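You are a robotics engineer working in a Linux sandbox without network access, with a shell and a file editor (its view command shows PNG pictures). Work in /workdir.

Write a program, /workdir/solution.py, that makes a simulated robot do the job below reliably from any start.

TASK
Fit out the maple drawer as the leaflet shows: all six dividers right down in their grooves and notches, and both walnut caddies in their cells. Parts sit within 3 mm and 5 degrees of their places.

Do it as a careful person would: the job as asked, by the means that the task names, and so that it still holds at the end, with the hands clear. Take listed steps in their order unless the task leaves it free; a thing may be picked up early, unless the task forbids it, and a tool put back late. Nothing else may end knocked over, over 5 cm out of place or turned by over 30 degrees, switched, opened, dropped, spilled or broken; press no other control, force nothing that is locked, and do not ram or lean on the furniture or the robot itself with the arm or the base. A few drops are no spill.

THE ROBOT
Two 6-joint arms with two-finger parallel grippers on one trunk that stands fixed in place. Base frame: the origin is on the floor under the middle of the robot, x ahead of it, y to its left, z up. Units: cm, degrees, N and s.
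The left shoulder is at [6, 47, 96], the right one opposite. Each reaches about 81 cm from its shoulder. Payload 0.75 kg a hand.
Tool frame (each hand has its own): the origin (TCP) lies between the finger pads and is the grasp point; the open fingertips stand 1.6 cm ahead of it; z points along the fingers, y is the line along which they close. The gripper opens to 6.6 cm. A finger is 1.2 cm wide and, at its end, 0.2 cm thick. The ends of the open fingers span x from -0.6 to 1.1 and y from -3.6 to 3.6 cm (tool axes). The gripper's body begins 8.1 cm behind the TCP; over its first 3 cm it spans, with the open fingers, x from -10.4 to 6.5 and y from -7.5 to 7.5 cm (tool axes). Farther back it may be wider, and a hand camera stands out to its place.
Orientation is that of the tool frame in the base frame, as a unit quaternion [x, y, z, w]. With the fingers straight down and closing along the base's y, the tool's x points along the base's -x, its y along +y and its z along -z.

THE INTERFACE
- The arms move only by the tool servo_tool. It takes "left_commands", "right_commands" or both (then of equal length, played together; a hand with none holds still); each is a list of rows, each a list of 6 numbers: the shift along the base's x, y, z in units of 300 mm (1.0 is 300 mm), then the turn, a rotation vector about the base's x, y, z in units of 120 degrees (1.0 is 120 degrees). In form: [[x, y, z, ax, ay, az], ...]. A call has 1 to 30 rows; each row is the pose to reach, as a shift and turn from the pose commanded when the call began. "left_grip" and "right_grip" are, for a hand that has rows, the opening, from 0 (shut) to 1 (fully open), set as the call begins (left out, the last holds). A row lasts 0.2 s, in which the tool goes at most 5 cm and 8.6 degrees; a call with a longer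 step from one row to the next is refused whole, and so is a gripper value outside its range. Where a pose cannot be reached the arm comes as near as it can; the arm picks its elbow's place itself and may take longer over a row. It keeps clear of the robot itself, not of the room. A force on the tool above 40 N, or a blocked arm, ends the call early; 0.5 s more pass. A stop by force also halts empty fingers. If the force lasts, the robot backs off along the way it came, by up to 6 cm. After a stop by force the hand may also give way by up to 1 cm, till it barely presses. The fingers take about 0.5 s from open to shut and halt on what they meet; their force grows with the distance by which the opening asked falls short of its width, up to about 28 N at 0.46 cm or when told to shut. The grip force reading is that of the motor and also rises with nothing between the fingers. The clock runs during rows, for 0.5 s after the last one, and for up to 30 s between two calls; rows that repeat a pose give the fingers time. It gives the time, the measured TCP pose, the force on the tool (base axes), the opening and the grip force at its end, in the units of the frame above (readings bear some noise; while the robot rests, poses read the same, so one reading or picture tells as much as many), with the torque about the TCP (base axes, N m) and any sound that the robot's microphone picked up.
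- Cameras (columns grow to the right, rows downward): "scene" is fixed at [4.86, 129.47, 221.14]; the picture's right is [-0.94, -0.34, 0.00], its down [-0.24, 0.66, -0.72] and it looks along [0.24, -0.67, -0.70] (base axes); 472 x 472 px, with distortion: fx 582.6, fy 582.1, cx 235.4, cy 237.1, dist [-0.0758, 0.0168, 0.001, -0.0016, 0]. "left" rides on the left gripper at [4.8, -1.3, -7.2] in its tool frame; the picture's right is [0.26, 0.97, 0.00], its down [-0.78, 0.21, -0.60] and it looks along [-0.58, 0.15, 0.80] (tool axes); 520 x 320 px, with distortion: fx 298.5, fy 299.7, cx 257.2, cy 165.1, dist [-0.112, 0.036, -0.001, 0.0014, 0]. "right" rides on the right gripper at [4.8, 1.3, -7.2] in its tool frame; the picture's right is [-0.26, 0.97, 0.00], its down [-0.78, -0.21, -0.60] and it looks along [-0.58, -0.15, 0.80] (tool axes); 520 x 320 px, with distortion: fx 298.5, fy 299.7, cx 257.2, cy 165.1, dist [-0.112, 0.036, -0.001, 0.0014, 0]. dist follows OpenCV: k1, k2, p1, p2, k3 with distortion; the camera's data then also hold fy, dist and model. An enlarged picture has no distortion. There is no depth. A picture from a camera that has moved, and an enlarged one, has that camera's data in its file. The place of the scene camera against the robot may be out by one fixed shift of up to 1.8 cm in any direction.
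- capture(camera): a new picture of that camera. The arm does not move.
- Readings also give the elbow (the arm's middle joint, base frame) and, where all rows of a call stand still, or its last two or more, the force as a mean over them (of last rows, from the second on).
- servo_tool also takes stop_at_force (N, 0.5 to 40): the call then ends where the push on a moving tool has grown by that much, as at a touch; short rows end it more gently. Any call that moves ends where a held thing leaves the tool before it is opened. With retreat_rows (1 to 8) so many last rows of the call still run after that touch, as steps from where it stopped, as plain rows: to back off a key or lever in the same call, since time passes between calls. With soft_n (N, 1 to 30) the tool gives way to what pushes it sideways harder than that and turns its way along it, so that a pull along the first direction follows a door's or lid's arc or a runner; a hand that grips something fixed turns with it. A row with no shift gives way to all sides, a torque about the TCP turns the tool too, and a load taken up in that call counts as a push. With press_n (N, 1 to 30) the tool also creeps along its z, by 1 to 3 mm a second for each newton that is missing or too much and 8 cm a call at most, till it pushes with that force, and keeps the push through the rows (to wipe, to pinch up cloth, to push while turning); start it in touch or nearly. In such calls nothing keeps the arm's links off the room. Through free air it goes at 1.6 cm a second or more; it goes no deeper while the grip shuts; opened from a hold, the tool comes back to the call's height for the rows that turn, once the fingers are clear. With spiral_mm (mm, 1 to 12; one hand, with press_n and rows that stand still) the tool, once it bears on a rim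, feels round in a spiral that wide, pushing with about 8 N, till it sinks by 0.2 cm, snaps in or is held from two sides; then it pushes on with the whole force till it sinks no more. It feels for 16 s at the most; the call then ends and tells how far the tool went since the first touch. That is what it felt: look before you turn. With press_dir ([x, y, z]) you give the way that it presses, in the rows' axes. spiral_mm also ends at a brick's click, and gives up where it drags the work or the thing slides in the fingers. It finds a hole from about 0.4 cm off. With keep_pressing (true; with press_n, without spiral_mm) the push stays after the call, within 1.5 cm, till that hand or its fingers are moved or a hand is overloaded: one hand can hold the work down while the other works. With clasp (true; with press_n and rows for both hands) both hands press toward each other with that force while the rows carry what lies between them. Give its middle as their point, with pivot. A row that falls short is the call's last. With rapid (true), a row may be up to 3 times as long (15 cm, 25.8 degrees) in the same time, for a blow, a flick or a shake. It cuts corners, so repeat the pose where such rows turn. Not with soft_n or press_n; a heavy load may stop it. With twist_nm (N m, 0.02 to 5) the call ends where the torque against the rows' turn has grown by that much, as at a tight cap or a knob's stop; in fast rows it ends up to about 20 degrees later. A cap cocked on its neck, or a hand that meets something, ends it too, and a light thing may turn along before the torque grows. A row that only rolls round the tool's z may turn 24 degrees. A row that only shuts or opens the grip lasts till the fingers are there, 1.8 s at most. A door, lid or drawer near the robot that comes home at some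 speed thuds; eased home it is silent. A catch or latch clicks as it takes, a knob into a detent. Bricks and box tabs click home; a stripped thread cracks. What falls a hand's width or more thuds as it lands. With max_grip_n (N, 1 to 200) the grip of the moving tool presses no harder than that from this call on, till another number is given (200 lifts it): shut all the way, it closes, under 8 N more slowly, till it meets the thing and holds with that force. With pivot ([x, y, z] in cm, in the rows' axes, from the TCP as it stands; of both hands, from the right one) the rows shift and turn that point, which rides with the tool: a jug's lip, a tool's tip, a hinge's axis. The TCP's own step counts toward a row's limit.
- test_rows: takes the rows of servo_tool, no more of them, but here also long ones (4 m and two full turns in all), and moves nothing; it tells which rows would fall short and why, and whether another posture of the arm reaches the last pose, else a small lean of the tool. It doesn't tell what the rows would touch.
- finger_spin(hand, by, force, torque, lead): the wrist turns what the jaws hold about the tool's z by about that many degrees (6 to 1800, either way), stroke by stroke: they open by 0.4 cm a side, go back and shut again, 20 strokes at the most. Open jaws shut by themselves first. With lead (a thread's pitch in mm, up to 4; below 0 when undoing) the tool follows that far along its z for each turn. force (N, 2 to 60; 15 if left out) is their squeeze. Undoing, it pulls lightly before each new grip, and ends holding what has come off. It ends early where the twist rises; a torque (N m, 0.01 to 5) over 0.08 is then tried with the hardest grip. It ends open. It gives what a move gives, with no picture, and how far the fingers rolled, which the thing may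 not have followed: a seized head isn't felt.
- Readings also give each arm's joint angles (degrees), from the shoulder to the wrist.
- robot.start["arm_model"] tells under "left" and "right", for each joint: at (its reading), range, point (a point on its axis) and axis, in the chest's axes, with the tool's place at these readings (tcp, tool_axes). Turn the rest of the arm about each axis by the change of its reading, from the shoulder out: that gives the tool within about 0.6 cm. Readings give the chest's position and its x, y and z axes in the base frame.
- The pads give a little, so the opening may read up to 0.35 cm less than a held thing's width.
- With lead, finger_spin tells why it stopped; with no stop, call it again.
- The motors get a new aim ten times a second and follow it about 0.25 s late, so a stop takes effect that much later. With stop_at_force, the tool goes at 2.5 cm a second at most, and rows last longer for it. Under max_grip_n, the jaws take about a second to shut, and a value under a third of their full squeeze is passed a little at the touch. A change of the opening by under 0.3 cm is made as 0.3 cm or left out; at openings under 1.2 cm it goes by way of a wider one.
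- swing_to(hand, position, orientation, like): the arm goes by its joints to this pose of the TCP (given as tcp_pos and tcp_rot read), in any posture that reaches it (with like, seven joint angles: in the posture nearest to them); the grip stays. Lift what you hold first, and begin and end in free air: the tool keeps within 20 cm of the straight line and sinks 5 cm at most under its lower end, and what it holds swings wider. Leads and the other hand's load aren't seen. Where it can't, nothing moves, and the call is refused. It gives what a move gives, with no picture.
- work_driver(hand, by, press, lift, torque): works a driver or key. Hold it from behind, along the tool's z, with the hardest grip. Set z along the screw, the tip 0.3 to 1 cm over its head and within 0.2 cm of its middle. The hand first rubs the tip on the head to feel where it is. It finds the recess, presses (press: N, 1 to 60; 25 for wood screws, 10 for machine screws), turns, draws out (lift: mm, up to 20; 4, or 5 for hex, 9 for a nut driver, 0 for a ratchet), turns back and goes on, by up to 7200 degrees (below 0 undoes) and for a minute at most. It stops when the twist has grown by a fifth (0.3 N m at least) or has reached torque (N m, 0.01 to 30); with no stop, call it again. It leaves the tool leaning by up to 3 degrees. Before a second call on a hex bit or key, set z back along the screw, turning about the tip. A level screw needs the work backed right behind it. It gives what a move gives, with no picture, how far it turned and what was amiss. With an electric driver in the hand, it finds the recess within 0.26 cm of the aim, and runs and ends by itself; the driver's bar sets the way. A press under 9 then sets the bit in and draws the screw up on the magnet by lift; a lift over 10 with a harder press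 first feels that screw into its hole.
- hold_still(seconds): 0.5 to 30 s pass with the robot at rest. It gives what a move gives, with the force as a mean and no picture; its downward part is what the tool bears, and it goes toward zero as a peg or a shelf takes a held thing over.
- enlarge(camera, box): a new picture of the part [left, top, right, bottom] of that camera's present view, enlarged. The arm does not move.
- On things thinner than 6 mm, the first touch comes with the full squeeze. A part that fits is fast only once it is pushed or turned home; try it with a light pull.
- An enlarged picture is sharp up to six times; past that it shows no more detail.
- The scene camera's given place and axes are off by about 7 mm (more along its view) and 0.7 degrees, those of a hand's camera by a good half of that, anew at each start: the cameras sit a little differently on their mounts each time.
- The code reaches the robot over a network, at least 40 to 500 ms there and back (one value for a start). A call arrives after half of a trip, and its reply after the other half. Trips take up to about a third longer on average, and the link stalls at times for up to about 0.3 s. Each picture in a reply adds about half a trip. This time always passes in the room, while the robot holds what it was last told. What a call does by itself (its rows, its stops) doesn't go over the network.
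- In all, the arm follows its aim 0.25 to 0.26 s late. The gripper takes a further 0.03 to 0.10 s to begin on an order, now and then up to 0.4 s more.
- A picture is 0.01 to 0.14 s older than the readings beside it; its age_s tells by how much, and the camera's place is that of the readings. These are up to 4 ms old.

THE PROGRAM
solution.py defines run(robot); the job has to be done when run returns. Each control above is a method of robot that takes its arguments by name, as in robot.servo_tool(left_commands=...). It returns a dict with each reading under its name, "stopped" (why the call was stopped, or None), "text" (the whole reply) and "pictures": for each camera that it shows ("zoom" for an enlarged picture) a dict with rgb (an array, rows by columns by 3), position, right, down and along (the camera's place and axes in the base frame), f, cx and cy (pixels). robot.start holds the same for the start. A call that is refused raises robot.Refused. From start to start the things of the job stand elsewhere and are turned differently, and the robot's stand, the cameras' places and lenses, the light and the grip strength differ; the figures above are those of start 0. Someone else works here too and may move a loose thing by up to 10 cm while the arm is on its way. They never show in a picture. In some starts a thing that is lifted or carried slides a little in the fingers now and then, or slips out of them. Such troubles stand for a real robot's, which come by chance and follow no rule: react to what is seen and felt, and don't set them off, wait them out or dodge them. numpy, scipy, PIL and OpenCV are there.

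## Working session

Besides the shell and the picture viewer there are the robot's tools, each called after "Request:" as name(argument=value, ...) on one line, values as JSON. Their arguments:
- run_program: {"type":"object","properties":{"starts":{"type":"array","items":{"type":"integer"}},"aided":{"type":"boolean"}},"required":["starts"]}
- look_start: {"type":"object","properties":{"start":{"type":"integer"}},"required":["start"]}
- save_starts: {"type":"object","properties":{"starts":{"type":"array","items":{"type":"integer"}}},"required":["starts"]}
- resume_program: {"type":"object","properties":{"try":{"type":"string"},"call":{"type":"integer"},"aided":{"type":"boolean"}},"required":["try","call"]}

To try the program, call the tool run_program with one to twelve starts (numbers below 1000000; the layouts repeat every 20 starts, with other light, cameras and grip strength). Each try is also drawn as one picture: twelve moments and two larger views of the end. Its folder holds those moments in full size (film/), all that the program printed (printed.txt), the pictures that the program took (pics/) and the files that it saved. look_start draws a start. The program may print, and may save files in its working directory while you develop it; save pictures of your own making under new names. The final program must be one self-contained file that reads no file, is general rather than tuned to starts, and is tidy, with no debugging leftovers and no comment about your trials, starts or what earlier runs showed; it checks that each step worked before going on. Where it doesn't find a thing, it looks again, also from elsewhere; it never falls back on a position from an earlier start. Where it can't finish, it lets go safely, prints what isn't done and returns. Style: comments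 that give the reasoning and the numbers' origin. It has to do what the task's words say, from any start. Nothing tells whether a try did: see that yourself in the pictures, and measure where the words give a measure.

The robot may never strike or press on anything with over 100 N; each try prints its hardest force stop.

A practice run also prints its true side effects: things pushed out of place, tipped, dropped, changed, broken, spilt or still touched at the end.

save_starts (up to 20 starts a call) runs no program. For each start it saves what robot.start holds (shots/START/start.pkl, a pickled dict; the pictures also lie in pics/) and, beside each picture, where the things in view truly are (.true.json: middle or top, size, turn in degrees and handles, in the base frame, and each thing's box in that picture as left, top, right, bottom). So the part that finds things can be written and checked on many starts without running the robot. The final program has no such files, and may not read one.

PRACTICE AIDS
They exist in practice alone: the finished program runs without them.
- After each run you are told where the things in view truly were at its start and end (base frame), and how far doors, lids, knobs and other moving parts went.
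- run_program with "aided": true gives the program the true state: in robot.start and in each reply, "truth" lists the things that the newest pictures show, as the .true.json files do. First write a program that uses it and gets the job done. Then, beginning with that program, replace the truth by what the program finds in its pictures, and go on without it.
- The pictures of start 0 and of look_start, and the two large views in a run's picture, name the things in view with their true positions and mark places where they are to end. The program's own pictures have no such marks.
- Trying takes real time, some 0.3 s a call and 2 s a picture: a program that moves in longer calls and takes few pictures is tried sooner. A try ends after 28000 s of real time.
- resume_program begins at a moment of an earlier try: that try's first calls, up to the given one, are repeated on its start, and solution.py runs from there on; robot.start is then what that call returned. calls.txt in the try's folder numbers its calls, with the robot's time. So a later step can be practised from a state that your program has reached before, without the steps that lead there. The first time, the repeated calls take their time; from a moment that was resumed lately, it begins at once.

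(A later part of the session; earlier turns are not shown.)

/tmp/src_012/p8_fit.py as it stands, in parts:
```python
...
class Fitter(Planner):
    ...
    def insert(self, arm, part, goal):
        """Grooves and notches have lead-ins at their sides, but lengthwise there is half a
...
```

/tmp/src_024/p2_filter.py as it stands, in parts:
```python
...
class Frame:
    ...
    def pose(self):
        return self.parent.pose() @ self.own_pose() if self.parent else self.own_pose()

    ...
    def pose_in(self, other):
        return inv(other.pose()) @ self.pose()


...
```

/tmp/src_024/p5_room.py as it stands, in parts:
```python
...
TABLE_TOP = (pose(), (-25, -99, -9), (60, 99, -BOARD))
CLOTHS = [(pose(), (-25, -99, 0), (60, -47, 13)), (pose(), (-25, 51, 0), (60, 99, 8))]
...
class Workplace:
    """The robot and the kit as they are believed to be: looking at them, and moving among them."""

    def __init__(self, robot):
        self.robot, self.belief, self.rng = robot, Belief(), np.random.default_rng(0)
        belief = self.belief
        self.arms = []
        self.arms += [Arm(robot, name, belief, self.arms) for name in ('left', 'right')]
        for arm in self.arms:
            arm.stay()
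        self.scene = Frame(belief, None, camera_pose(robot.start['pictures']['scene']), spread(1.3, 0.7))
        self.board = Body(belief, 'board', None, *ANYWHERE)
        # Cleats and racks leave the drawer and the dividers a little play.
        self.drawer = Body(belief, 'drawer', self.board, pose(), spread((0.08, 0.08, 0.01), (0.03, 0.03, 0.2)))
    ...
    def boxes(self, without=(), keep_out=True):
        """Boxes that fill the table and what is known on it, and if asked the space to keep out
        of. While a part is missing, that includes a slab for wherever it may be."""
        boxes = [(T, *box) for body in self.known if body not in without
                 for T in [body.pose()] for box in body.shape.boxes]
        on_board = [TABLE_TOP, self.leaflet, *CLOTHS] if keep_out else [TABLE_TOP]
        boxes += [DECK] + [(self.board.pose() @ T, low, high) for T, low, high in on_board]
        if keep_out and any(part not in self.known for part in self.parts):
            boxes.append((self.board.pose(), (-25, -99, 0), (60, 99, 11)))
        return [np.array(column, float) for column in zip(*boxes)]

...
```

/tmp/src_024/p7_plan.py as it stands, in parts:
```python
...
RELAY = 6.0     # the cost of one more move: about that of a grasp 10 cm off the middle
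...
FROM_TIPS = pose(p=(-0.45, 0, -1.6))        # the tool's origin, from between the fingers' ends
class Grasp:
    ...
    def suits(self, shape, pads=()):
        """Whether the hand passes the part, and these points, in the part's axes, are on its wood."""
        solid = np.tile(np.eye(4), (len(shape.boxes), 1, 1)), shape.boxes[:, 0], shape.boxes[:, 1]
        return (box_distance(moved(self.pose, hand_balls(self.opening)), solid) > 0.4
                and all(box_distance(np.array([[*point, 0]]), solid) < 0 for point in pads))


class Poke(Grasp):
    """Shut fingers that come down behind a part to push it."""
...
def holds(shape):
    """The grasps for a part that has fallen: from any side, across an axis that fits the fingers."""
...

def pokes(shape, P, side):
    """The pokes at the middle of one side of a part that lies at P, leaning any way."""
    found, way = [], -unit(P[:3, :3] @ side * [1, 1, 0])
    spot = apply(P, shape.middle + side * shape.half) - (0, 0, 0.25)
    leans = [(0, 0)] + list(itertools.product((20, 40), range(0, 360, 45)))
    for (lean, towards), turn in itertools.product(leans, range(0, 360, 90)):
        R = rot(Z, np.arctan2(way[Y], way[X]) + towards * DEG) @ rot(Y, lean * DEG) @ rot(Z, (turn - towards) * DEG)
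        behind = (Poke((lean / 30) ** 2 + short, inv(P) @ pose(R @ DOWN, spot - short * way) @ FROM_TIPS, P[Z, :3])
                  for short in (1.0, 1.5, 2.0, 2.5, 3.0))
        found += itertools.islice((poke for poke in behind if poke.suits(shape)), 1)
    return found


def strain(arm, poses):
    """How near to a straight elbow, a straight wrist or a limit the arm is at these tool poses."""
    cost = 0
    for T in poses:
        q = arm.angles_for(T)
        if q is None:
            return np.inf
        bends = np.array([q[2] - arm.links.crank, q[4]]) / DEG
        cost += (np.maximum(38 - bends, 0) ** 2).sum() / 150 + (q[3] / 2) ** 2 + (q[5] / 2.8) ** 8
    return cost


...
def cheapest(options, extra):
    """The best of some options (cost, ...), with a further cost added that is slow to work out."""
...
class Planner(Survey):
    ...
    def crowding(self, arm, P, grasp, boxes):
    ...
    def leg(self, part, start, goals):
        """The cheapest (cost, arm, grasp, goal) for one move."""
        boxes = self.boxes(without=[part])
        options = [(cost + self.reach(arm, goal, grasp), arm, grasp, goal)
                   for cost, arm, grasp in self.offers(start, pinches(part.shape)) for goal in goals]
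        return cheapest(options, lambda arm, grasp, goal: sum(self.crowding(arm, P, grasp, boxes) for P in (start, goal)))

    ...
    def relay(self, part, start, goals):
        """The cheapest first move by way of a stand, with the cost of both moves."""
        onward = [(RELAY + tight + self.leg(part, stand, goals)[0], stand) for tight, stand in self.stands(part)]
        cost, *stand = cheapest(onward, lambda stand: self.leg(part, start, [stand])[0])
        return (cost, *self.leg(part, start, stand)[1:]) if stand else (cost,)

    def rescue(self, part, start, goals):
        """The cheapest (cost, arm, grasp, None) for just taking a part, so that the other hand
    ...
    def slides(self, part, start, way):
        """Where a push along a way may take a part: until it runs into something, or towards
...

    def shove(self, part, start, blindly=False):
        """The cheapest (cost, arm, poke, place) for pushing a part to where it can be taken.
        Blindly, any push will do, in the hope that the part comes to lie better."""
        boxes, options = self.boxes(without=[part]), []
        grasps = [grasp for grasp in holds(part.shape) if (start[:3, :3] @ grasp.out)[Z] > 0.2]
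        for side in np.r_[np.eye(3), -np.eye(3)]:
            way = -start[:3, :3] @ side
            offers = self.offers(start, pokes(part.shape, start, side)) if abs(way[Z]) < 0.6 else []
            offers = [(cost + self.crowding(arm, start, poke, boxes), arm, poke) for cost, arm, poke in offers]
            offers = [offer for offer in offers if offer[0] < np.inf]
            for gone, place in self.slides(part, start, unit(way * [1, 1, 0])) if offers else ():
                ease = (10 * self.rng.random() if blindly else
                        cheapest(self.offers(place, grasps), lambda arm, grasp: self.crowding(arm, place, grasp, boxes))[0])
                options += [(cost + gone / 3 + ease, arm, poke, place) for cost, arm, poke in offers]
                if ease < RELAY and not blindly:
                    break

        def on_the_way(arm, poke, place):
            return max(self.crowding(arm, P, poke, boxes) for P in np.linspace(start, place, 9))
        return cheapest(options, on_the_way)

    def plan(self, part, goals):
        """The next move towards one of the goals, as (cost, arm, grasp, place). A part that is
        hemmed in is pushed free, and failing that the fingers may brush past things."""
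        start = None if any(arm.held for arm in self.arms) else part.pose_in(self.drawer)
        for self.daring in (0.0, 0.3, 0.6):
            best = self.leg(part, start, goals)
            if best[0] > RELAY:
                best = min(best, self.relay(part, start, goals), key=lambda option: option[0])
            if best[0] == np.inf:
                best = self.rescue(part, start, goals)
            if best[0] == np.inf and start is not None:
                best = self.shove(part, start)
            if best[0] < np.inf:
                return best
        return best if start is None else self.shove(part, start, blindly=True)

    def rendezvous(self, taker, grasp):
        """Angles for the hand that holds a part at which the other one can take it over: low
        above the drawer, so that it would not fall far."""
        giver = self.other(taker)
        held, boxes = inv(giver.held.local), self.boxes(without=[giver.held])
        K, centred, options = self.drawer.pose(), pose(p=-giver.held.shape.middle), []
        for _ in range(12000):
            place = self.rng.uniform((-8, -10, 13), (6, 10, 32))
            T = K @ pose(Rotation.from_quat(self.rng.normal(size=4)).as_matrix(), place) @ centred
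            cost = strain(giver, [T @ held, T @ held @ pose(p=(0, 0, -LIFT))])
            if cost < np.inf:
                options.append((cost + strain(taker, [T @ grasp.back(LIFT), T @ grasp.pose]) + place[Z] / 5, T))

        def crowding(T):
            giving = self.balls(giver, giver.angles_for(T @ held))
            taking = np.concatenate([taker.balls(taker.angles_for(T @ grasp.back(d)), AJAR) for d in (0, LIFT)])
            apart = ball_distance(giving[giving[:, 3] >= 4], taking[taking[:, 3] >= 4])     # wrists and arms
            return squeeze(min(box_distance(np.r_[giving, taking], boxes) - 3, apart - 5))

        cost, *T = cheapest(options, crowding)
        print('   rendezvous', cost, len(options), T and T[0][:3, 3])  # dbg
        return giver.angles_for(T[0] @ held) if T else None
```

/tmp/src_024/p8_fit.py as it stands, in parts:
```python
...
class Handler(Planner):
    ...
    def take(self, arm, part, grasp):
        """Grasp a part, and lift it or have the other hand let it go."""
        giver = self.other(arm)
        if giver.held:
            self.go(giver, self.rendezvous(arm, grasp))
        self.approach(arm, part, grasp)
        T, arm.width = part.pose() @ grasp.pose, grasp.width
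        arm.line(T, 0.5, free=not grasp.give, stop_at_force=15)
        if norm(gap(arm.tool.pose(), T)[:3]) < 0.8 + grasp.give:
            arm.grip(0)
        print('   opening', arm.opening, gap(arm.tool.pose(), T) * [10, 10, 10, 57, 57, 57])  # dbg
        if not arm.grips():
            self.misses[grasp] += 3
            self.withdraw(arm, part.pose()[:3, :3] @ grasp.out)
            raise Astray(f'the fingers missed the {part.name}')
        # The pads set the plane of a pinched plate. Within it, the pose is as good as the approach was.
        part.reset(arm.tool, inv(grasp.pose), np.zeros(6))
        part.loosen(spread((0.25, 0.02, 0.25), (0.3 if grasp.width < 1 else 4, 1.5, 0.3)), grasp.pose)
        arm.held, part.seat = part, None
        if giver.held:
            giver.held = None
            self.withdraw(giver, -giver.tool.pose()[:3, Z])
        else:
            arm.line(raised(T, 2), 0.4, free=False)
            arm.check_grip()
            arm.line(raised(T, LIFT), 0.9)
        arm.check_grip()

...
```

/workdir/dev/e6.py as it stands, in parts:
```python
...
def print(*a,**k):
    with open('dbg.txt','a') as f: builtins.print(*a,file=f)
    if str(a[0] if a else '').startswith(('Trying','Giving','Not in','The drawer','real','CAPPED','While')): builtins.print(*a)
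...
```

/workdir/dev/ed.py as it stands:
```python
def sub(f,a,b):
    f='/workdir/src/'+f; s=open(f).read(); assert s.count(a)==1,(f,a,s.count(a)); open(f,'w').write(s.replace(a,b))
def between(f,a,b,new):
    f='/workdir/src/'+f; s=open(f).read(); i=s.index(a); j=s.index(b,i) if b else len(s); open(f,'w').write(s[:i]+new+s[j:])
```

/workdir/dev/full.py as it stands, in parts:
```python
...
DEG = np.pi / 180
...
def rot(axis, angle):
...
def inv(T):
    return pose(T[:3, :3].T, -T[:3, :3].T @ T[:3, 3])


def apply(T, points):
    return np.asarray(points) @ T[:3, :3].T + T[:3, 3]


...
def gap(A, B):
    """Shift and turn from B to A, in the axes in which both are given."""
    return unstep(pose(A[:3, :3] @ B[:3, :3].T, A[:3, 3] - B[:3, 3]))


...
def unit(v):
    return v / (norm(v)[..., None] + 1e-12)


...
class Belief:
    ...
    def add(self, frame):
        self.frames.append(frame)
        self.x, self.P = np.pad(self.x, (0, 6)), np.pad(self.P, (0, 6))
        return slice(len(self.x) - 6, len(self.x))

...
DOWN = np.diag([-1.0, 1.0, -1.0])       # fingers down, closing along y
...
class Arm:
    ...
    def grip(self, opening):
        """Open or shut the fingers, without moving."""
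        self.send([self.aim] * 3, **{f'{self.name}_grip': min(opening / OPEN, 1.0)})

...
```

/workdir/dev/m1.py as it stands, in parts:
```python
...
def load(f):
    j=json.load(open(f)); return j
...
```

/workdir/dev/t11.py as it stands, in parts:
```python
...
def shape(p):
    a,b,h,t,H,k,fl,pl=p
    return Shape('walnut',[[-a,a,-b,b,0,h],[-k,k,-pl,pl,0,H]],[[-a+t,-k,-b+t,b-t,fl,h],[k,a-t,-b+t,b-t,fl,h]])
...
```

View /workdir/runs/024_start52/film.png

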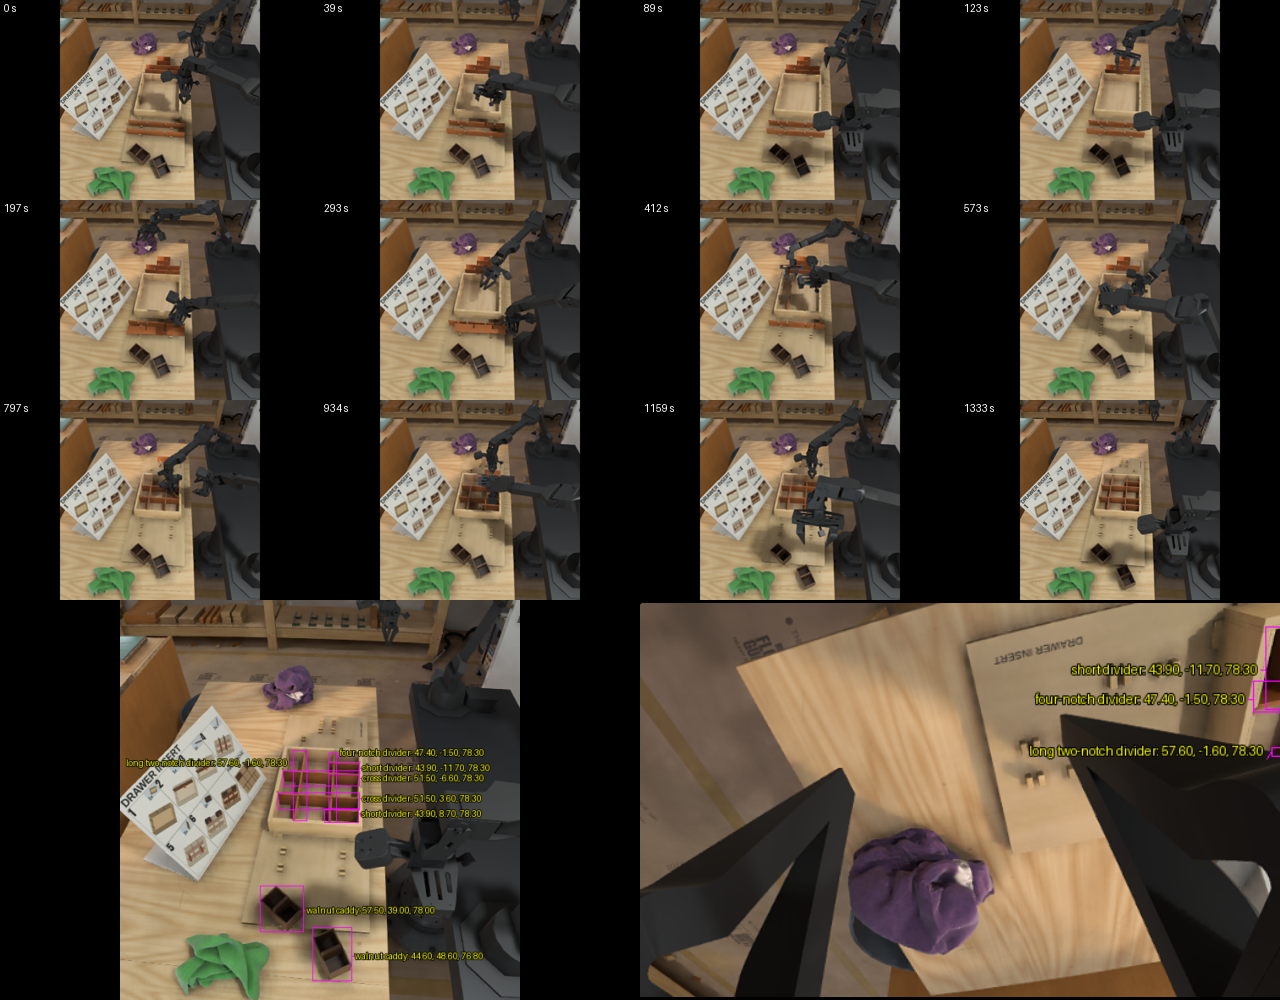

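View /workdir/runs/024_start117/film.png

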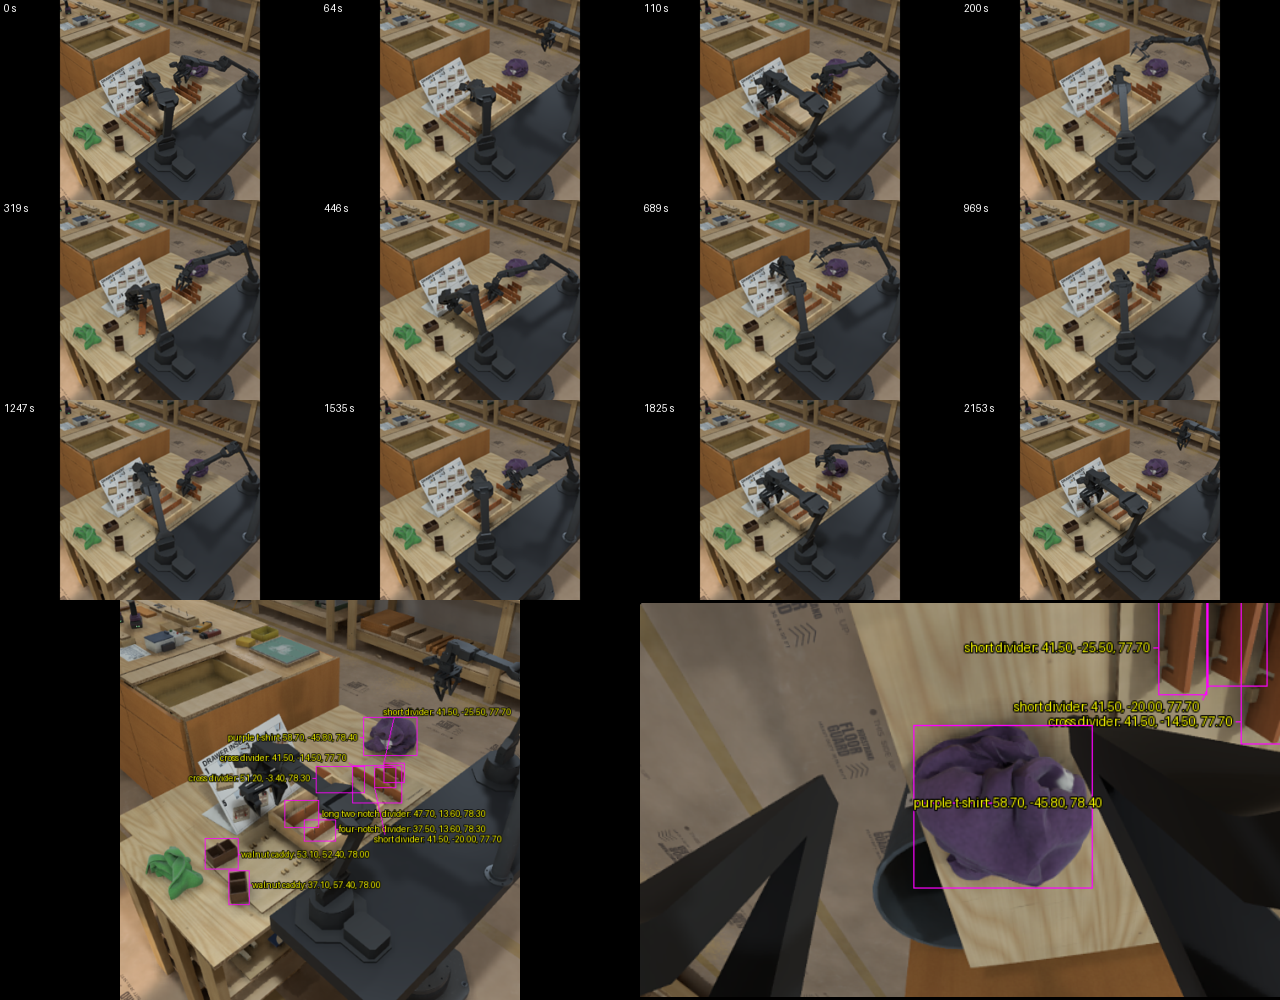

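```bash
cd /workdir; d=runs/024_start117; grep -v '^  look\|^   colour\|^@\|truth' $d/dbg.txt | tail -62 | cut -c1-150; python3 - <<'EOF'
import json,glob
seen=set()
for f in sorted(glob.glob('/workdir/shots/*/pics/*.true.json'))[:200]:
    t=json.load(open(f)); t=t if isinstance(t,list) else t.get('things',t)
    b=[x for x in t if 'board' in x['name']]
    for x in t:
        if ('cloth' in x['name'] or 'shirt' in x['name']) and b:
            k=(x['name'],round(x['centre'][0]-b[0]['centre'][0],1),round(x['centre'][1]-b[0]['centre'][1],1),str(x.get('size')),str(x.get('foot_top_z')))
            if k not in seen: seen.add(k); print(k)
EOF
```

```text
   edges 77 3 of 4 [50.46 -4.41 78.41] xyz [ 0.24 -0.33  0.38] [  72.   77.   41.   37.   46. -191. -390. -399. -147.   62. -221.   -5.   47.   75.   
cross divider cost 14.7 right [-14.64  -0.12   3.92] [-0.01  0.34 -0.94] 0.0 [ 12.75 -16.79   0.6 ] from [  9.75 -16.85   0.6 ] daring 0.6 399
The right arm: stopped in row 15 (right hand): the force on the tool changed by as much as was asked; the commanded pose now lies on the row's line, a
   edges 50 3 of 3 [50.36 -4.45 78.39] xyz [ 0.06 -0.2   0.29] [50. 13. -5. -4.  1. 14.  3. -3.  3. 11. -4. -6. -3. 14.  3.  4. -1. 50. 13. 16. 14. 12
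cross divider cost 7.4 right [-14.65  -0.12   3.91] [-0.    0.34 -0.94] 0.0 [ 12.7  -16.81   0.58] from [  9.7  -16.86   0.58] daring 0.6 412
The right arm: stopped in row 16 (right hand): the force on the tool changed by as much as was asked; the commanded pose now lies on the row's line, a
   edges 57 2 of 3 [50.34 -4.52 78.37] xyz [ 0.1  -0.26  0.13] [  56.  -16.  -27.  -23.  -21.   -7.   -7.   -5.   -6. -186.  -71. -257. -115. -240. -2
   edges 76 3 of 4 [50.32 -4.53 78.38] xyz [ 0.02 -0.16  0.09] [  76.  -15.  -25.  -20.  -21. -407. -411. -413. -410.  -16.  -25.  -21.  -21. -255. -2
cross divider cost 9.4 right [-14.65  -0.12   3.91] [-0.    0.34 -0.94] 0.0 [ 12.69 -16.83   0.57] from [  9.69 -16.88   0.57] daring 0.6 426
The right arm: stopped in row 15 (right hand): the force on the tool changed by as much as was asked; the commanded pose now lies on the row's line, a
   edges 56 2 of 3 [50.28 -4.58 78.39] xyz [ 0.37 -0.3  -0.05] [  55.   13. -147.  -62.    2. -126. -150. -153. -154. -120. -134. -142. -133. -124. -1
   edges 68 3 of 4 [50.27 -4.56 78.39] xyz [ 0.25 -0.28  0.07] [65. 22. -2. -2.  8. 19. -2. -0. 10. 17.  3.  6.  9. 29. 15.  7. 12. 68. 28. 22. 20. 22
cross divider cost 14.1 right [-14.64  -0.12   3.92] [-0.    0.34 -0.94] 0.0 [ 12.71 -16.8    0.59] from [  9.71 -16.86   0.59] daring 0.6 440
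The right arm: stopped in row 16 (right hand): the force on the tool changed by as much as was asked; the commanded pose now lies on the row's line, a
   edges 71 3 of 3 [50.19 -4.69 78.42] xyz [-0.34 -0.43 -0.27] [62. 69. 43. 45. 50. 70. 40. 40. 50. 67. 43. 41. 49. 71. 46. 40. 51. 64. 66. 60. 66. 61
cross divider cost 8.5 right [-14.64  -0.13   3.92] [-0.01  0.35 -0.94] 0.0 [ 12.72 -16.87   0.63] from [  9.72 -16.92   0.63] daring 0.6 453
The right arm: stopped in row 16 (right hand): the force on the tool changed by as much as was asked; the commanded pose now lies on the row's line, a
   edges 47 2 of 3 [50.08 -4.71 78.35] xyz [-0.01 -0.34 -0.26] [ 43.   9.   1. -11.  10.   9.  -3.  -5.  -5.   8. -17. -13.  -4.   0.  -2.  -6.  -8.  
   edges 63 3 of 4 [50.05 -4.67 78.35] xyz [ 0.   -0.29 -0.39] [63. 13. -1. -3. -1. 14.  0. -3. -3. -1. -4. 11. -1. 14.  3. -2. -0. 59. 12. 10. 11. 10
cross divider cost 11.5 right [-14.64  -0.12   3.92] [-0.    0.34 -0.94] 0.0 [ 12.71 -16.82   0.59] from [  9.71 -16.87   0.59] daring 0.6 468
The right arm: stopped in row 16 (right hand): the force on the tool changed by as much as was asked; the commanded pose now lies on the row's line, a
   edges 54 2 of 3 [49.9  -4.68 78.33] xyz [ 0.29 -0.43 -0.44] [  54.  -28. -276. -139. -116.  -28. -198.  -37.  -49.  -31.  -21.  -48.  -41.  -36.  -
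   edges 74 3 of 4 [49.93 -4.67 78.32] xyz [ 0.25 -0.2  -0.37] [  74.   30.  -61.  -71.    3.   58.  -34.    2.   26.   46.  -27.    9.   11.   60. -3
cross divider cost 9.0 right [-14.64  -0.12   3.92] [-0.    0.34 -0.94] 0.0 [ 12.72 -16.83   0.58] from [  9.72 -16.89   0.58] daring 0.6 485
The right arm: stopped in row 16 (right hand): the force on the tool changed by as much as was asked; the commanded pose now lies on the row's line, a
   edges 48 2 of 3 [49.78 -4.64 78.28] xyz [ 0.27 -0.24 -0.7 ] [  43.   -2.   -9.   -9.   -8.   -7.   -5.   -6.   -7. -283. -287. -285. -283. -647. -6
   edges 70 3 of 4 [49.76 -4.65 78.28] xyz [ 0.19 -0.21 -0.74] [  66. -469. -476. -477. -477. -401. -394. -400. -401. -552. -552. -546. -551.  -43.  -
cross divider cost 8.3 right [-14.64  -0.12   3.92] [-0.    0.34 -0.94] 0.0 [ 12.66 -16.84   0.57] from [  9.66 -16.89   0.57] daring 0.6 499
The right arm: stopped in row 15 (right hand): the force on the tool changed by as much as was asked; the commanded pose now lies on the row's line, a
   edges 58 2 of 3 [49.73 -4.62 78.26] xyz [ 0.55 -0.18 -0.88] [  58. -340. -289. -304. -289. -378. -291. -311. -289.   55.   26.   25.   27. -310. -2
   edges 77 3 of 4 [49.77 -4.61 78.26] xyz [ 0.47 -0.14 -0.8 ] [76. 73. 45. 38. 46. 69. 45. 38. 48. 69. 45. 38. 49. 70. 45. 38. 52. 69. 68. 77. 76. 77
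cross divider cost 8.3 right [-14.65  -0.11   3.91] [-0.    0.33 -0.94] 0.0 [ 12.7  -16.8    0.56] from [  9.7  -16.86   0.56] daring 0.6 513
The right arm: stopped in row 15 (right hand): the force on the tool changed by as much as was asked; the commanded pose now lies on the row's line, a
   edges 42 2 of 3 [49.63 -4.59 78.26] xyz [ 0.29 -0.39 -1.01] [ 42. -27. -32. -21. -21.  41.  19.  15.  24.  41.  18.  17.  24.  42.  18.  18.  25.  
   edges 77 3 of 4 [49.59 -4.55 78.26] xyz [ 0.01 -0.21 -0.95] [ 77. -24. -13. -32. -17. -28. -36. -40. -45. -15. -38. -42. -39. -27. -14. -28. -20.  
cross divider cost 11.1 right [-14.64  -0.12   3.92] [-0.    0.34 -0.94] 0.0 [ 12.67 -16.84   0.6 ] from [  9.67 -16.89   0.6 ] daring 0.6 527
The right arm: stopped in row 15 (right hand): the force on the tool changed by as much as was asked; the commanded pose now lies on the row's line, a
   edges 51 2 of 3 [49.5  -4.54 78.23] xyz [ 0.27 -0.37 -1.  ] [50. 13.  3. -1.  2. 11.  3.  1. -1. 12.  3.  1. -1. 11.  5.  1. -1. 51. 12. 12. 12. 13
   edges 69 3 of 4 [49.47 -4.51 78.22] xyz [ 0.22 -0.28 -1.03] [  68. -151. -178. -250.  -16. -403. -408. -416. -410. -410. -427. -412. -410. -395. -4
cross divider cost 7.9 right [-14.64  -0.12   3.92] [-0.01  0.34 -0.94] 0.0 [ 12.68 -16.84   0.59] from [  9.68 -16.89   0.59] daring 0.6 541
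The right arm: stopped in row 15 (right hand): the force on the tool changed by as much as was asked; the commanded pose now lies on the row's line, a
   edges 56 2 of 3 [49.42 -4.45 78.19] xyz [ 0.34 -0.43 -1.18] [  51.   -3.  -18.  -15.   -7.   17. -406. -347.  -61.   23. -328. -369. -237.  -74. -3
   edges 70 3 of 4 [49.31 -4.37 78.21] xyz [ 0.09 -0.4  -1.09] [ 65.  -6. -18. -28. -23. -18. -33. -37. -31. -25. -33. -72. -40.  -8. -14. -26. -28.  
cross divider cost 9.7 right [-14.64  -0.12   3.92] [-0.01  0.34 -0.94] 0.0 [ 12.7  -16.83   0.6 ] from [  9.7  -16.88   0.6 ] daring 0.6 557
The right arm: stopped in row 15 (right hand): the force on the tool changed by as much as was asked; the commanded pose now lies on the row's line, a
   edges 59 2 of 3 [49.28 -4.34 78.13] xyz [ 0.06 -0.18 -1.17] [  55.  -60.  -72.  -46.  -61.   -7.  -10.  -10.  -12. -105. -107. -108. -107. -420. -4
   edges 96 3 of 4 [49.3  -4.28 78.16] xyz [ 0.19 -0.16 -1.17] [90. 95. 55. 20. 62. 96. 57. 21. 62. 91. 56. 21. 62. 95. 17. 21. 62. 95. 94. 90. 95. 95
cross divider cost 11.4 right [-14.64  -0.12   3.92] [-0.    0.34 -0.94] 0.0 [ 12.69 -16.84   0.58] from [  9.69 -16.89   0.58] daring 0.6 573
The right arm: stopped in row 15 (right hand): the force on the tool changed by as much as was asked; the commanded pose now lies on the row's line, a
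   edges 53 2 of 3 [49.26 -4.23 78.12] xyz [ 0.5  -0.22 -1.29] [  53.   -3.  -23.  -26.  -41. -397. -411. -412. -394. -394. -408. -406. -406. -196. -3
   edges 84 3 of 4 [49.2  -4.18 78.12] xyz [ 0.35 -0.1  -1.28] [84. 83. 52. 53. 61. 83. 54. 53. 65. 83. 52. 54. 65. 83. 52. 55. 65. 82. 84. 83. 83. 83
cross divider cost 11.5 right [-14.64  -0.12   3.92] [-0.    0.34 -0.94] 0.0 [ 12.68 -16.83   0.57] from [  9.68 -16.87   0.57] daring 0.6 589
The right arm: stopped in row 15 (right hand): the force on the tool changed by as much as was asked; the commanded pose now lies on the row's line, a
   edges 58 2 of 3 [49.11 -4.18 78.09] xyz [ 0.3  -0.26 -1.39] [  53.   24.    9.   -0.    8.   -3.   -8.   -8.  -10.   20. -221. -209.   -7.   24.   
   edges 84 3 of 4 [49.12 -4.18 78.09] xyz [ 0.02 -0.15 -1.33] [78. 28. 20. 23. 19. 84. 59. 55. 49. 84. 52. 38. 51. 84. 57. 59. 66. 83. 83. 83. 83. 59
cross divider cost 6.4 right [-14.64  -0.12   3.92] [-0.    0.34 -0.94] 0.0 [ 12.69 -16.86   0.56] from [  9.69 -16.91   0.56] daring 0.6 605
The right arm: stopped in row 16 (right hand): the force on the tool changed by as much as was asked; the commanded pose now lies on the row's line, a
   edges 59 2 of 3 [49.08 -4.17 78.08] xyz [ 0.62 -0.25 -1.59] [  53.   18.    0.    6.   11. -394. -397. -408. -397. -399. -409. -403. -400. -307. -4
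   edges 99 3 of 4 [49.08 -4.17 78.09] xyz [ 0.41 -0.17 -1.48] [98. 99. 64. 62. 71. 99. 65. 62. 70. 99. 65. 62. 72. 99. 64. 62. 71. 99. 99. 99. 99. 99
Giving up: the cross divider could not be put in its place.
Not in place: cross divider, cross divider, short divider, short divider, caddy, caddy.
real 4967 cpu 1567 calls 622
('polishing cloth', 18.4, 54.0, 'None', 'None')
```

```bash
cd /workdir; sed -n 1,233p src/p3_vision.py; cat dev/cover.py | head -60
```

```text
# ---------------------------------------------------------------- pictures

SHADE = 0.12    # wood grows redder in the shade: log red/green by this much of log brightness


def grown(mask, pixels):
    return cv2.dilate(mask.astype(np.uint8), np.ones((2 * pixels + 1,) * 2, np.uint8)) > 0


class View:
    """A pinhole camera that rides on a frame, with the pixels that the robot hides."""

    def __init__(self, frame, mount, f, centre, size):
        self.frame, self.mount, self.f, self.centre = frame, mount, f, np.array(centre)
        self.size = np.array(size)
        self.hidden = np.zeros(size[::-1], bool)
        self.refresh()

    def refresh(self):
        self.T = self.frame.pose() @ self.mount

    def pin(self, frame):
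        """Tie the view to a frame that stays, as its camera moves on."""
        self.frame, self.mount = frame, inv(frame.pose()) @ self.T
        return self

    def project(self, points):
        C = apply(inv(self.T), points)
        return C[..., :2] / np.maximum(C[..., 2:], 0.1) * self.f + self.centre, C[..., 2]

    def pixel_size(self, point):
        return norm(point - self.T[:3, 3]) / self.f

    def rays(self, pixels):
        return np.c_[(pixels - self.centre) / self.f, np.ones(len(pixels))] @ self.T[:3, :3].T

    def outline(self, points):
        """The pixels that the hull of these points covers."""
        mask = np.zeros(self.hidden.shape, np.uint8)
        cv2.fillConvexPoly(mask, cv2.convexHull(self.project(points)[0].round().astype(np.int32)), 1)
        return mask > 0

    def discs(self, balls, extra=0.0):
        """The pixels that balls [x, y, z, radius] cover."""
        mask = np.zeros(self.hidden.shape, np.uint8)
        for pixel, depth, radius in zip(*self.project(balls[:, :3]), balls[:, 3] + extra):
            if depth > radius:
                cv2.circle(mask, tuple(map(int, pixel)), int(1.15 * self.f * radius / depth), 1, -1)
        return mask > 0

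    def develop(self, rgb):
        """Take a picture in and sort its pixels by colour. The light differs, so colours
        are taken against the pale wood that fills most of any picture of the table."""
        self.rgb = cv2.GaussianBlur(rgb.astype(np.float32), (0, 0), 0.7)
        log = np.log(self.rgb + 4)
        light, red, yellow = log.mean(2), log[..., 0] - log[..., 1], log[..., 1] - log[..., 2]
        wood = (light >= np.percentile(light, 55)) & (abs(yellow - 0.3) < 0.2) & (abs(red - 0.13) < 0.15)
        wood |= not wood.any()
        light, red, yellow = (a - np.median(a[wood]) for a in (light, red, yellow))
        tint = red + SHADE * light
        self.colours = {'cherry': np.clip((tint - 0.11) / 0.1, 0, 1) * (yellow > -0.15),
                        'walnut': np.clip(np.min([-0.45 - light, 4 * (red - yellow - 0.04), 5 * (0.15 - tint),
                                                  4 * (red + 0.08), 4 * (yellow + 0.32)], 0) / 0.25, 0, 1),
                        'paper': (yellow < -0.13) & (light > -0.7) & (abs(red + 0.1) < 0.15)}
        self.colours['walnut'][light < -1.9] = 1        # the inside of a caddy shows no colour
        grey = (light < -0.45) & (red < 0.03) & (yellow < -0.06) | (light < 0) & (red < -0.1) & (yellow < -0.2)
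        self.grey = cv2.morphologyEx(grey.astype(np.uint8), cv2.MORPH_OPEN, np.ones((3, 3), np.uint8)) > 0


def cast(bodies, origin, rays):
    """For each ray the distance (in lengths of the ray), body and normal that it first meets."""
    every = np.arange(len(rays))
    far, which, normal = np.full(len(rays), 1e3), np.full(len(rays), -1), np.zeros((len(rays), 3))
    for k, body in enumerate(bodies):
        T = body.pose()
        local = rays @ T[:3, :3] + 1e-9
        t = (body.shape.boxes[:, :, None] - apply(inv(T), origin)) / local
        entry = t.min(1)
        near = entry.max(2)
        near[(near > t.max(1).min(2)) | (near < 0)] = np.inf
        box = near.argmin(0)
        hit = near[box, every] < far
        axis = entry[box, every].argmax(1)
        far[hit], which[hit] = near[box, every][hit], k
        normal[hit] = (T[:3, :3].T[axis] * -np.sign(local[every, axis])[:, None])[hit]
    return far, which, normal


class Edges:
    """Points on the edges of the wanted bodies that a view should show, some pixels apart."""

    def __init__(self, view, bodies, wanted, spacing=6):
        view.refresh()
        found = [self._points(view, body, spacing) for body in wanted]
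        self.owner = np.repeat(np.arange(len(wanted)), [len(f[0]) for f in found])
        self.pixel, self.depth, self.across, self.slope, self.edge = map(np.concatenate, zip(*found))
        self.edge = self.edge * len(wanted) + self.owner
        self._keep(cast(bodies, view.T[:3, 3], view.rays(self.pixel))[0] > self.depth - 0.06)

    def _keep(self, which):
        for name, values in vars(self).items():
            setattr(self, name, values[which])

    @staticmethod
    def _points(view, body, spacing):
        T, shape = body.pose(), body.shape
        pixel, depth = view.project(apply(T, shape.points))
        inside = (depth > 1.5) & (pixel > 3).all(1) & (pixel < view.size - 4).all(1)
        advance = np.minimum(norm(np.diff(pixel, axis=0, prepend=pixel[:1])), spacing)
        advance[np.diff(shape.edge, prepend=-1) != 0] = spacing
        keep = np.flatnonzero(inside & (np.diff(np.cumsum(advance) // spacing, prepend=-1) > 0))
        keep = keep[~view.hidden[tuple(pixel[keep].round().astype(int).T[::-1])]]
        points, pixel, depth = shape.points[keep], pixel[keep], depth[keep]
        along = unit(view.project(apply(T, points + 0.01 * shape.along[keep]))[0] - pixel)
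        across = along[:, ::-1] * [-1, 1]
        # Pixels that the edge moves across itself for each component of a step of the body.
        inward = -(across * (pixel - view.centre)).sum(1) / view.f
        push = np.c_[across, inward] * (view.f / depth)[:, None] @ view.T[:3, :3].T @ T[:3, :3]
        return pixel, depth, across, np.c_[push, np.cross(points, push)], shape.edge[keep]

    def expect(self, view, bodies):
        """Drop the edges between flush faces, and note where the cherry begins (+1) or ends (-1)."""
        cherry = np.array([body.shape.wood == 'cherry' for body in bodies] + [False]) * 1
        sides = []
        for sign in (-1, 1):
            rays = view.rays(self.pixel + 1.3 * sign * self.across)
            far, which, normal = cast(bodies, view.T[:3, 3], rays)
            sides.append((which, normal, rays * far[:, None]))
        (which0, normal0, hit0), (which1, normal1, hit1) = sides
        self.redder = cherry[which1] - cherry[which0]
        self._keep((which0 != which1) | ((normal0 * normal1).sum(1) < 0.9) | (abs(((hit1 - hit0) * normal0).sum(1)) > 0.1))

    def measure(self, view, reach):
        """Offsets and strengths (0 to 1) of the three best steps in the picture across each edge.
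        Shadows decide which side is brighter, so a step may go either way. Only the tint is
        sure: it rises by about 0.2 into the cherry. In the dark, an edge counts for less."""
        offsets = np.arange(-reach - 2, reach + 2.1, 0.5)
        along = self.across[:, None, None, ::-1] * [1, -1] * np.array([[-2], [0], [2]])
        grid = self.pixel[:, None, None] + self.across[:, None, None] * offsets[:, None, None] + along
        u, v = grid.reshape(len(grid), -1, 2).astype(np.float32).transpose(2, 0, 1)
        colour = cv2.remap(view.rgb, u, v, cv2.INTER_CUBIC, borderMode=cv2.BORDER_REPLICATE)
        colour = colour.reshape(len(grid), -1, 3, 3).mean(2)
        hidden = cv2.remap(view.hidden.astype(np.uint8), u, v, cv2.INTER_NEAREST, borderValue=1)
        hidden = hidden.reshape(len(grid), -1, 3).any(2)[:, 2:-2]
        self.count = np.minimum(colour.mean((1, 2)) / 60, 1)
        rise = colour[:, 2:] - colour[:, :-2]
        ratio = rise / (cv2.blur(colour, (13, 1))[:, 1:-1] + 20)
        light, red = ratio.mean(2), ratio[..., 0] - ratio[..., 1]
        tint = 4.5 * cv2.blur(red + SHADE * light, (9, 1))[:, 1:-1]       # its change over 4.5 px
        suits = np.where(self.redder[:, None], np.clip(self.redder[:, None] * tint / 0.12, 0.1, 1), 1)
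        score = (light ** 2 + (2 * red) ** 2) / 0.14 ** 2       # 1 for an edge of average contrast
        peak = score[:, 1:-1]
        peak = peak * suits * ((peak > score[:, :-2]) & (peak >= score[:, 2:]) & ~hidden)
        i, j = np.arange(len(grid))[:, None], np.argsort(-peak, 1)[:, :3]
        a, b, c = (norm(rise)[i, j + k] for k in range(3))
        fine = np.clip(0.25 * (a - c) / np.minimum(a - 2 * b + c, -1e-6), -0.75, 0.75)
        return offsets[j + 2] + fine, np.minimum(peak, suits)[i, j]

    def precision(self, view):
        """Weight of each point: 0.5 px of noise of its own, and an error that it shares
        with its whole edge, 0.25 px from blur and 0.15 mm from the model."""
        _, edge, count = np.unique(self.edge, return_inverse=True, return_counts=True)
        return 1 / (0.5 ** 2 + count[edge] / 2 * (0.25 ** 2 + (0.015 * view.f / self.depth) ** 2))


def fit_edges(belief, views, bodies, wanted):
    """Put the correction on trial that lays the model's edges on those in the pictures. Gives
    its information, and the numbers of edge points found and expected, by view and body."""
    for reach in (10, 5, 2.5):
        terms = []
        for v, view in enumerate(views):
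            edges = Edges(view, bodies, wanted)
            edges.expect(view, bodies)
            if len(edges.owner) >= 10:
                J = np.zeros((len(edges.owner), len(belief.x)))
                for k, body in enumerate(wanted):
                    J[edges.owner == k] = edges.slope[edges.owner == k] @ body.motion_against(view.frame)
                terms.append((J, *edges.measure(view, reach), edges.precision(view), edges.count,
                              v * len(wanted) + edges.owner))
        if not terms:
            return np.zeros_like(belief.P), *np.zeros((2, len(views), len(wanted)))
        J, offsets, strengths, precision, count, owner = map(np.concatenate, zip(*terms))
        window = np.minimum(reach, 2 + 3 * np.sqrt(abs((J @ belief.P * J).sum(1))))
        offsets = offsets + (J @ belief.x)[:, None]
        for narrowing in 0.75 ** np.arange(7):
            width = np.maximum(0.9, 0.75 * window * narrowing)
            miss = (offsets - (J @ belief.x)[:, None]) / width[:, None]
            weights = strengths * np.exp(-0.5 * miss ** 2)
            weights /= weights.sum(1, keepdims=True) + 0.15      # the rest: no edge is the right one
            trust = J.T * (precision * (0.9 / width))
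            H = trust * weights.sum(1) @ J
            belief.x = belief.solve(H, trust @ (weights * offsets).sum(1))
    return H, *(np.bincount(owner, w, len(views) * len(wanted)).reshape(len(views), -1)
                for w in (count * weights.sum(1), count))


BOX_EDGES = np.array([(i, i | bit) for i in range(8) for bit in (1, 2, 4) if not i & bit])


def covered(view, sums, corners):
    """Sum of a map over the outline of each of many boxes; sums runs along the map's rows."""
    pixel = view.project(corners)[0].astype(np.float32)
    top, bottom = (np.clip(a, 0, view.size[1] - 1) for a in (pixel[..., 1].min(1), pixel[..., 1].max(1)))
    rows = top[:, None] + np.outer(bottom - top, np.arange(0.5, 20, dtype=np.float32) / 20)
    a, b = pixel[:, None, BOX_EDGES[:, 0]], pixel[:, None, BOX_EDGES[:, 1]]
    t = (rows[..., None] - a[..., 1]) / (b[..., 1] - a[..., 1] + 1e-4)
    column, crosses = a[..., 0] + t * (b[..., 0] - a[..., 0]), (t >= 0) & (t <= 1)
    left, right = np.where(crosses, column, 1e4).min(2), np.where(crosses, column, -1).max(2)
    left, right = (np.clip(c + 0.5, 0, view.size[0]).astype(int) for c in (np.minimum(left, right), right))
    rows = rows.round().astype(int)
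    return (sums[rows, right] - sums[rows, left]).mean(1) * (bottom - top)


def search(looks, T, boxes, doubt, tries, rng):
    """The pose round T, drawn from the covariance doubt, that lays the boxes riding on it on most
    evidence in the looks (view, evidence). The best draws are varied less and less."""
    looks = [(view, np.pad(np.cumsum(evidence, 1), ((0, 0), (1, 0))) * view.pixel_size(T[:3, 3]) ** 2)
             for view, evidence in looks]
    values, vectors = np.linalg.eigh(doubt)
    root = vectors * np.sqrt(abs(values))
    draws = np.r_[np.zeros((1, 6)), 1.3 * rng.normal(size=(tries, 6))]
    for width in (0.5, 0.3, 0.2, 0.12, 0.07, 0.04, 0.02, 0):
        draws = draws.clip(-3.2, 3.2)
        steps = draws @ root.T
        R = Rotation.from_euler('xyz', steps[:, 3:]).as_matrix()
        score = sum(covered(view, sums, apply(T, corners @ R.transpose(0, 2, 1) + steps[:, None, :3]))
                    for corners in boxes for view, sums in looks)
        best = np.argsort(0.002 * abs(score.max()) * (draws ** 2).sum(1) - score)[:25]
        draws = np.r_[draws[best], np.repeat(draws[best], 16, 0) + width * rng.normal(size=(400, 6))]
    search.score = score[best[0]]  # dbg
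    return T @ pose(R[best[0]], steps[best[0], :3])


from drop import *
cases=pickle.load(open(sys.argv[1],'rb')); G=places(); res=[]
only=[int(a) for a in sys.argv[3:]]
for n,(run,k,E) in enumerate(cases):
    if only and n not in only: continue
    if not np.isfinite(E).all() or abs(E[2,3])>15: continue
    w=up(load(f'../runs/{run}/state_{k}.pkl'))
    if k==6: w.parts[6:]=sorted(w.caddies,key=lambda c:w.plan(c,G[6])[0]) if (run,k) not in DEV else [w.caddies[i] for i in DEV[run,k]]; DEV[run,k]=[w.caddies.index(c) for c in w.parts[6:]]
    part=w.parts[k]; part.reset(w.drawer,E,spread(.1,1)); seq=[]; t=time.time()
    for a in w.arms: a.links.q=w.home(a)
    for step_ in range(6):
        if not any(a.held for a in w.arms) and w.seat_of(part,G[k]) is not None: seq.append('seated'); break
        c,*m=w.plan(part,G[k])
        if not m: seq.append('NONE'); break
        arm,g,place=m
        if w.other(arm).held:
            q=w.rendezvous(arm,g); w.other(arm).held=None
            if q is None: seq.append('NOMEET'); break
        if w.daring: seq.append(f'!{w.daring}')
        if isinstance(g,Poke): seq.append(f'push{c:.0f}:{np.round(place[:2,3]-part.pose_in(w.drawer)[:2,3])}'); part.reset(w.drawer,place,spread(.1,1)); continue
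        if place is not None:
            done=any(place is x for x in G[k]); seq.append(f"{'in' if done else 'stand'}{c:.0f}")
            if done: break
            part.reset(w.drawer,place,spread(.1,1)); continue
        part.reset(arm.tool,inv(g.pose),np.zeros(6)); arm.held=part; arm.width=g.width; seq.append(f'hold{g.width:.1f}/{c:.0f}')
    else: seq.append('LOOP')
    print(n,run,k,apply(E,part.shape.middle),Rotation.from_matrix(E[:3,:3]).as_euler('xyz',True).round(),*seq,f'{time.time()-t:.0f}s',flush=True); res.append((n,seq))
pickle.dump(res,open(sys.argv[2],'wb'))
```

```bash
cd /workdir/dev; cat > /tmp/e4.py <<'EOF'
import sys; sys.path.insert(0,'/workdir/dev')
from ed import *
sub('p5_room.py',"[TABLE_TOP, self.leaflet, *CLOTHS]","[TABLE_TOP, self.leaflet, *self.cloths]")
sub('p5_room.py','''    """The robot and the kit as they are believed to be: looking at them, and moving among them."""

''','''    """The robot and the kit as they are believed to be: looking at them, and moving among them."""

    cloths = CLOTHS

''')
between('p7_plan.py',"def pokes(shape, P, side):","def strain(",'''def pokes(shape, P, side, along):
    """The pokes at one side of a part that lies at P, leaning any way."""
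    found, way = [], -unit(P[:3, :3] @ side * [1, 1, 0])
    spot = apply(P, shape.middle + side * shape.half + (along, 0, 0)) - (0, 0, 0.25)
    leans = [(0, 0)] + list(itertools.product((20, 40), range(0, 360, 45)))
    for (lean, towards), turn in itertools.product(leans, range(0, 360, 90)):
        R = rot(Z, np.arctan2(way[Y], way[X]) + towards * DEG) @ rot(Y, lean * DEG) @ rot(Z, (turn - towards) * DEG)
        behind = (Poke((lean / 30) ** 2 + short, inv(P) @ pose(R @ DOWN, spot - short * way) @ FROM_TIPS, P[Z, :3])
                  for short in (1.0, 1.5, 2.0, 2.5, 3.0))
        found += itertools.islice((poke for poke in behind if poke.suits(shape)), 1)
    return found


''')
between('p7_plan.py',"    def shove(self, part, start, blindly=False):","    def rendezvous(",'''    def shove(self, part, start, blindly=False):
        """The cheapest (cost, arm, poke, place) for pushing a part to where it can be taken.
        Blindly, any push will do, also at an end, in the hope that the part comes to lie better."""
        boxes, options, end = self.boxes(without=[part]), [], part.shape.half[X] - 1
        grasps = [grasp for grasp in holds(part.shape) if (start[:3, :3] @ grasp.out)[Z] > 0.2]
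        for side, along in itertools.product(np.r_[np.eye(3), -np.eye(3)], (0, -end, end) if blindly else (0,)):
            way = -start[:3, :3] @ side
            if abs(way[Z]) > 0.6 or side[X] and along:
                continue
            offers = [(cost + self.crowding(arm, start, poke, boxes), arm, poke)
                      for cost, arm, poke in self.offers(start, pokes(part.shape, start, side, along))]
            offers = [offer for offer in offers if offer[0] < np.inf]
            tried = sum(3 * max(way @ earlier, 0) for earlier in part.pushes)
            for gone, place in self.slides(part, start, unit(way * [1, 1, 0])) if offers else ():
                ease = 10 * self.rng.random() if blindly else cheapest(
                    self.offers(place, grasps), lambda arm, grasp: self.crowding(arm, place, grasp, boxes))[0]
                options += [(cost + tried + gone / 3 + ease, arm, poke, place) for cost, arm, poke in offers]
                if ease < RELAY and not blindly:
                    break

        def on_the_way(arm, poke, place):
            return 2 * RELAY + max(self.crowding(arm, P, poke, boxes) for P in np.linspace(start, place, 9))
        return cheapest(options, on_the_way)

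    def plan(self, part, goals):
        """The next move towards one of the goals, as (cost, arm, grasp, place). Where no plain
        move is left, the hand may enter the space kept for the cloths, which are soft. A part
        that is hemmed in is pushed free, and failing that the fingers may brush past things."""
        start = None if any(arm.held for arm in self.arms) else part.pose_in(self.drawer)
        for self.cloths, self.daring in ((CLOTHS, 0.0), ([], 0.0), ([], 0.3), ([], 0.6)):
            best = self.leg(part, start, goals)
            if best[0] > RELAY:
                best = min(best, self.relay(part, start, goals), key=lambda option: option[0])
            if best[0] == np.inf and not self.cloths:
                best = self.rescue(part, start, goals)
            if best[0] == np.inf and not self.cloths and start is not None and len(part.pushes) % 4 < 3:
                best = self.shove(part, start)
            if best[0] < np.inf:
                return best
        return best if start is None else self.shove(part, start, blindly=True)

''')
sub('p8_fit.py','''        arm.grip(0)
        try:
''','''        part.pushes = part.pushes + [unit(gap(end, start)[:3])]
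        arm.grip(0)
        try:
''')
EOF
python3 /tmp/e4.py; cd ..; cat src/p2_filter.py | sed -n 55,94p; sed -n 1,25p dev/drop.py
```

```text
    def settle(self):
        self.local = self.own_pose()

    def own_pose(self):
        return self.local @ step(self.belief.x[self.slot])

    def own_motion(self):
        return np.eye(6)

    def pose(self):
        return self.parent.pose() @ self.own_pose() if self.parent else self.own_pose()

    def motion(self):
        """How the correction x moves this frame, as a step in the base's axes."""
        J = self.parent.motion() if self.parent else np.zeros((6, len(self.belief.x)))
        J[:, self.slot] += adjoint(self.pose()) @ self.own_motion()
        return J

    def motion_against(self, other):
        """The same as seen from another frame, as a step in this frame's axes."""
        return adjoint(inv(self.pose())) @ (self.motion() - other.motion())

    def doubt_against(self, other):
        A = self.motion_against(other)
        return A @ self.belief.P @ A.T

    def pose_in(self, other):
        return inv(other.pose()) @ self.pose()


class Body(Frame):
    """A thing of the kit."""

    def __init__(self, belief, name, parent, local, sigma):
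        super().__init__(belief, parent, local, sigma)
        self.name, self.shape = name, SHAPES[name]
        self.seat = None        # its place in the drawer, once it is in there
        self.unmoved = False    # whether a search has just found it where it was thought to be


# my own toy physics of the kit (from the model's boxes), to get plausible poses of fallen parts
from t25 import *
import mujoco, collections
def quat(R): q=Rotation.from_matrix(R).as_quat(); return '%f %f %f %f'%(q[3],*q[:3])
def geoms(shape,extra=''):
    return ''.join('<geom type="box" pos="%f %f %f" size="%f %f %f" density="600" %s/>'%(*(b.mean(0)/100),*((b[1]-b[0])/200),extra) for b in shape.boxes)
def world(others,part):
    s='<mujoco><option timestep="0.001" cone="elliptic"/><default><geom friction="0.5 0.005 0.0001" solref="0.004 1"/></default><worldbody><geom type="plane" size="2 2 .1" pos="0 0 -0.012"/>'
    for shape,P in others: s+='<body pos="%f %f %f" quat="%s">%s</body>'%(*P[:3,3]/100,quat(P[:3,:3]),geoms(shape))
    s+='<body name="p"><freejoint/>%s</body></worldbody></mujoco>'%geoms(part)
    return mujoco.MjModel.from_xml_string(s)
def fall(m,P,v,om):
    d=mujoco.MjData(m); q=Rotation.from_matrix(P[:3,:3]).as_quat(); d.qpos[:]=[*P[:3,3]/100,q[3],*q[:3]]; d.qvel[:]=[*v/100,*om]
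    mujoco.mj_step(m,d,2500)
    return pose(Rotation.from_quat([*d.qpos[4:7],d.qpos[3]]).as_matrix(),d.qpos[:3]*100)
def up(w):
    w.misses=collections.Counter(); w.leaflet=(pose(rot(Z,-9*DEG),(23,5.7,-BOARD))@LEANING,(-1,-22,0),(30,22,32))
    for a in w.arms: a.width=0.6; a.aim_known=True
    return w
def ideal(w,k):
    """nominal poses of all but part k, in the drawer's axes"""
    out=[(SHAPES['board'],pose()),(SHAPES['drawer'],pose())]
    for j,p in enumerate(w.parts):
        if j==k: continue
        P=p.pose_in(w.drawer)
```

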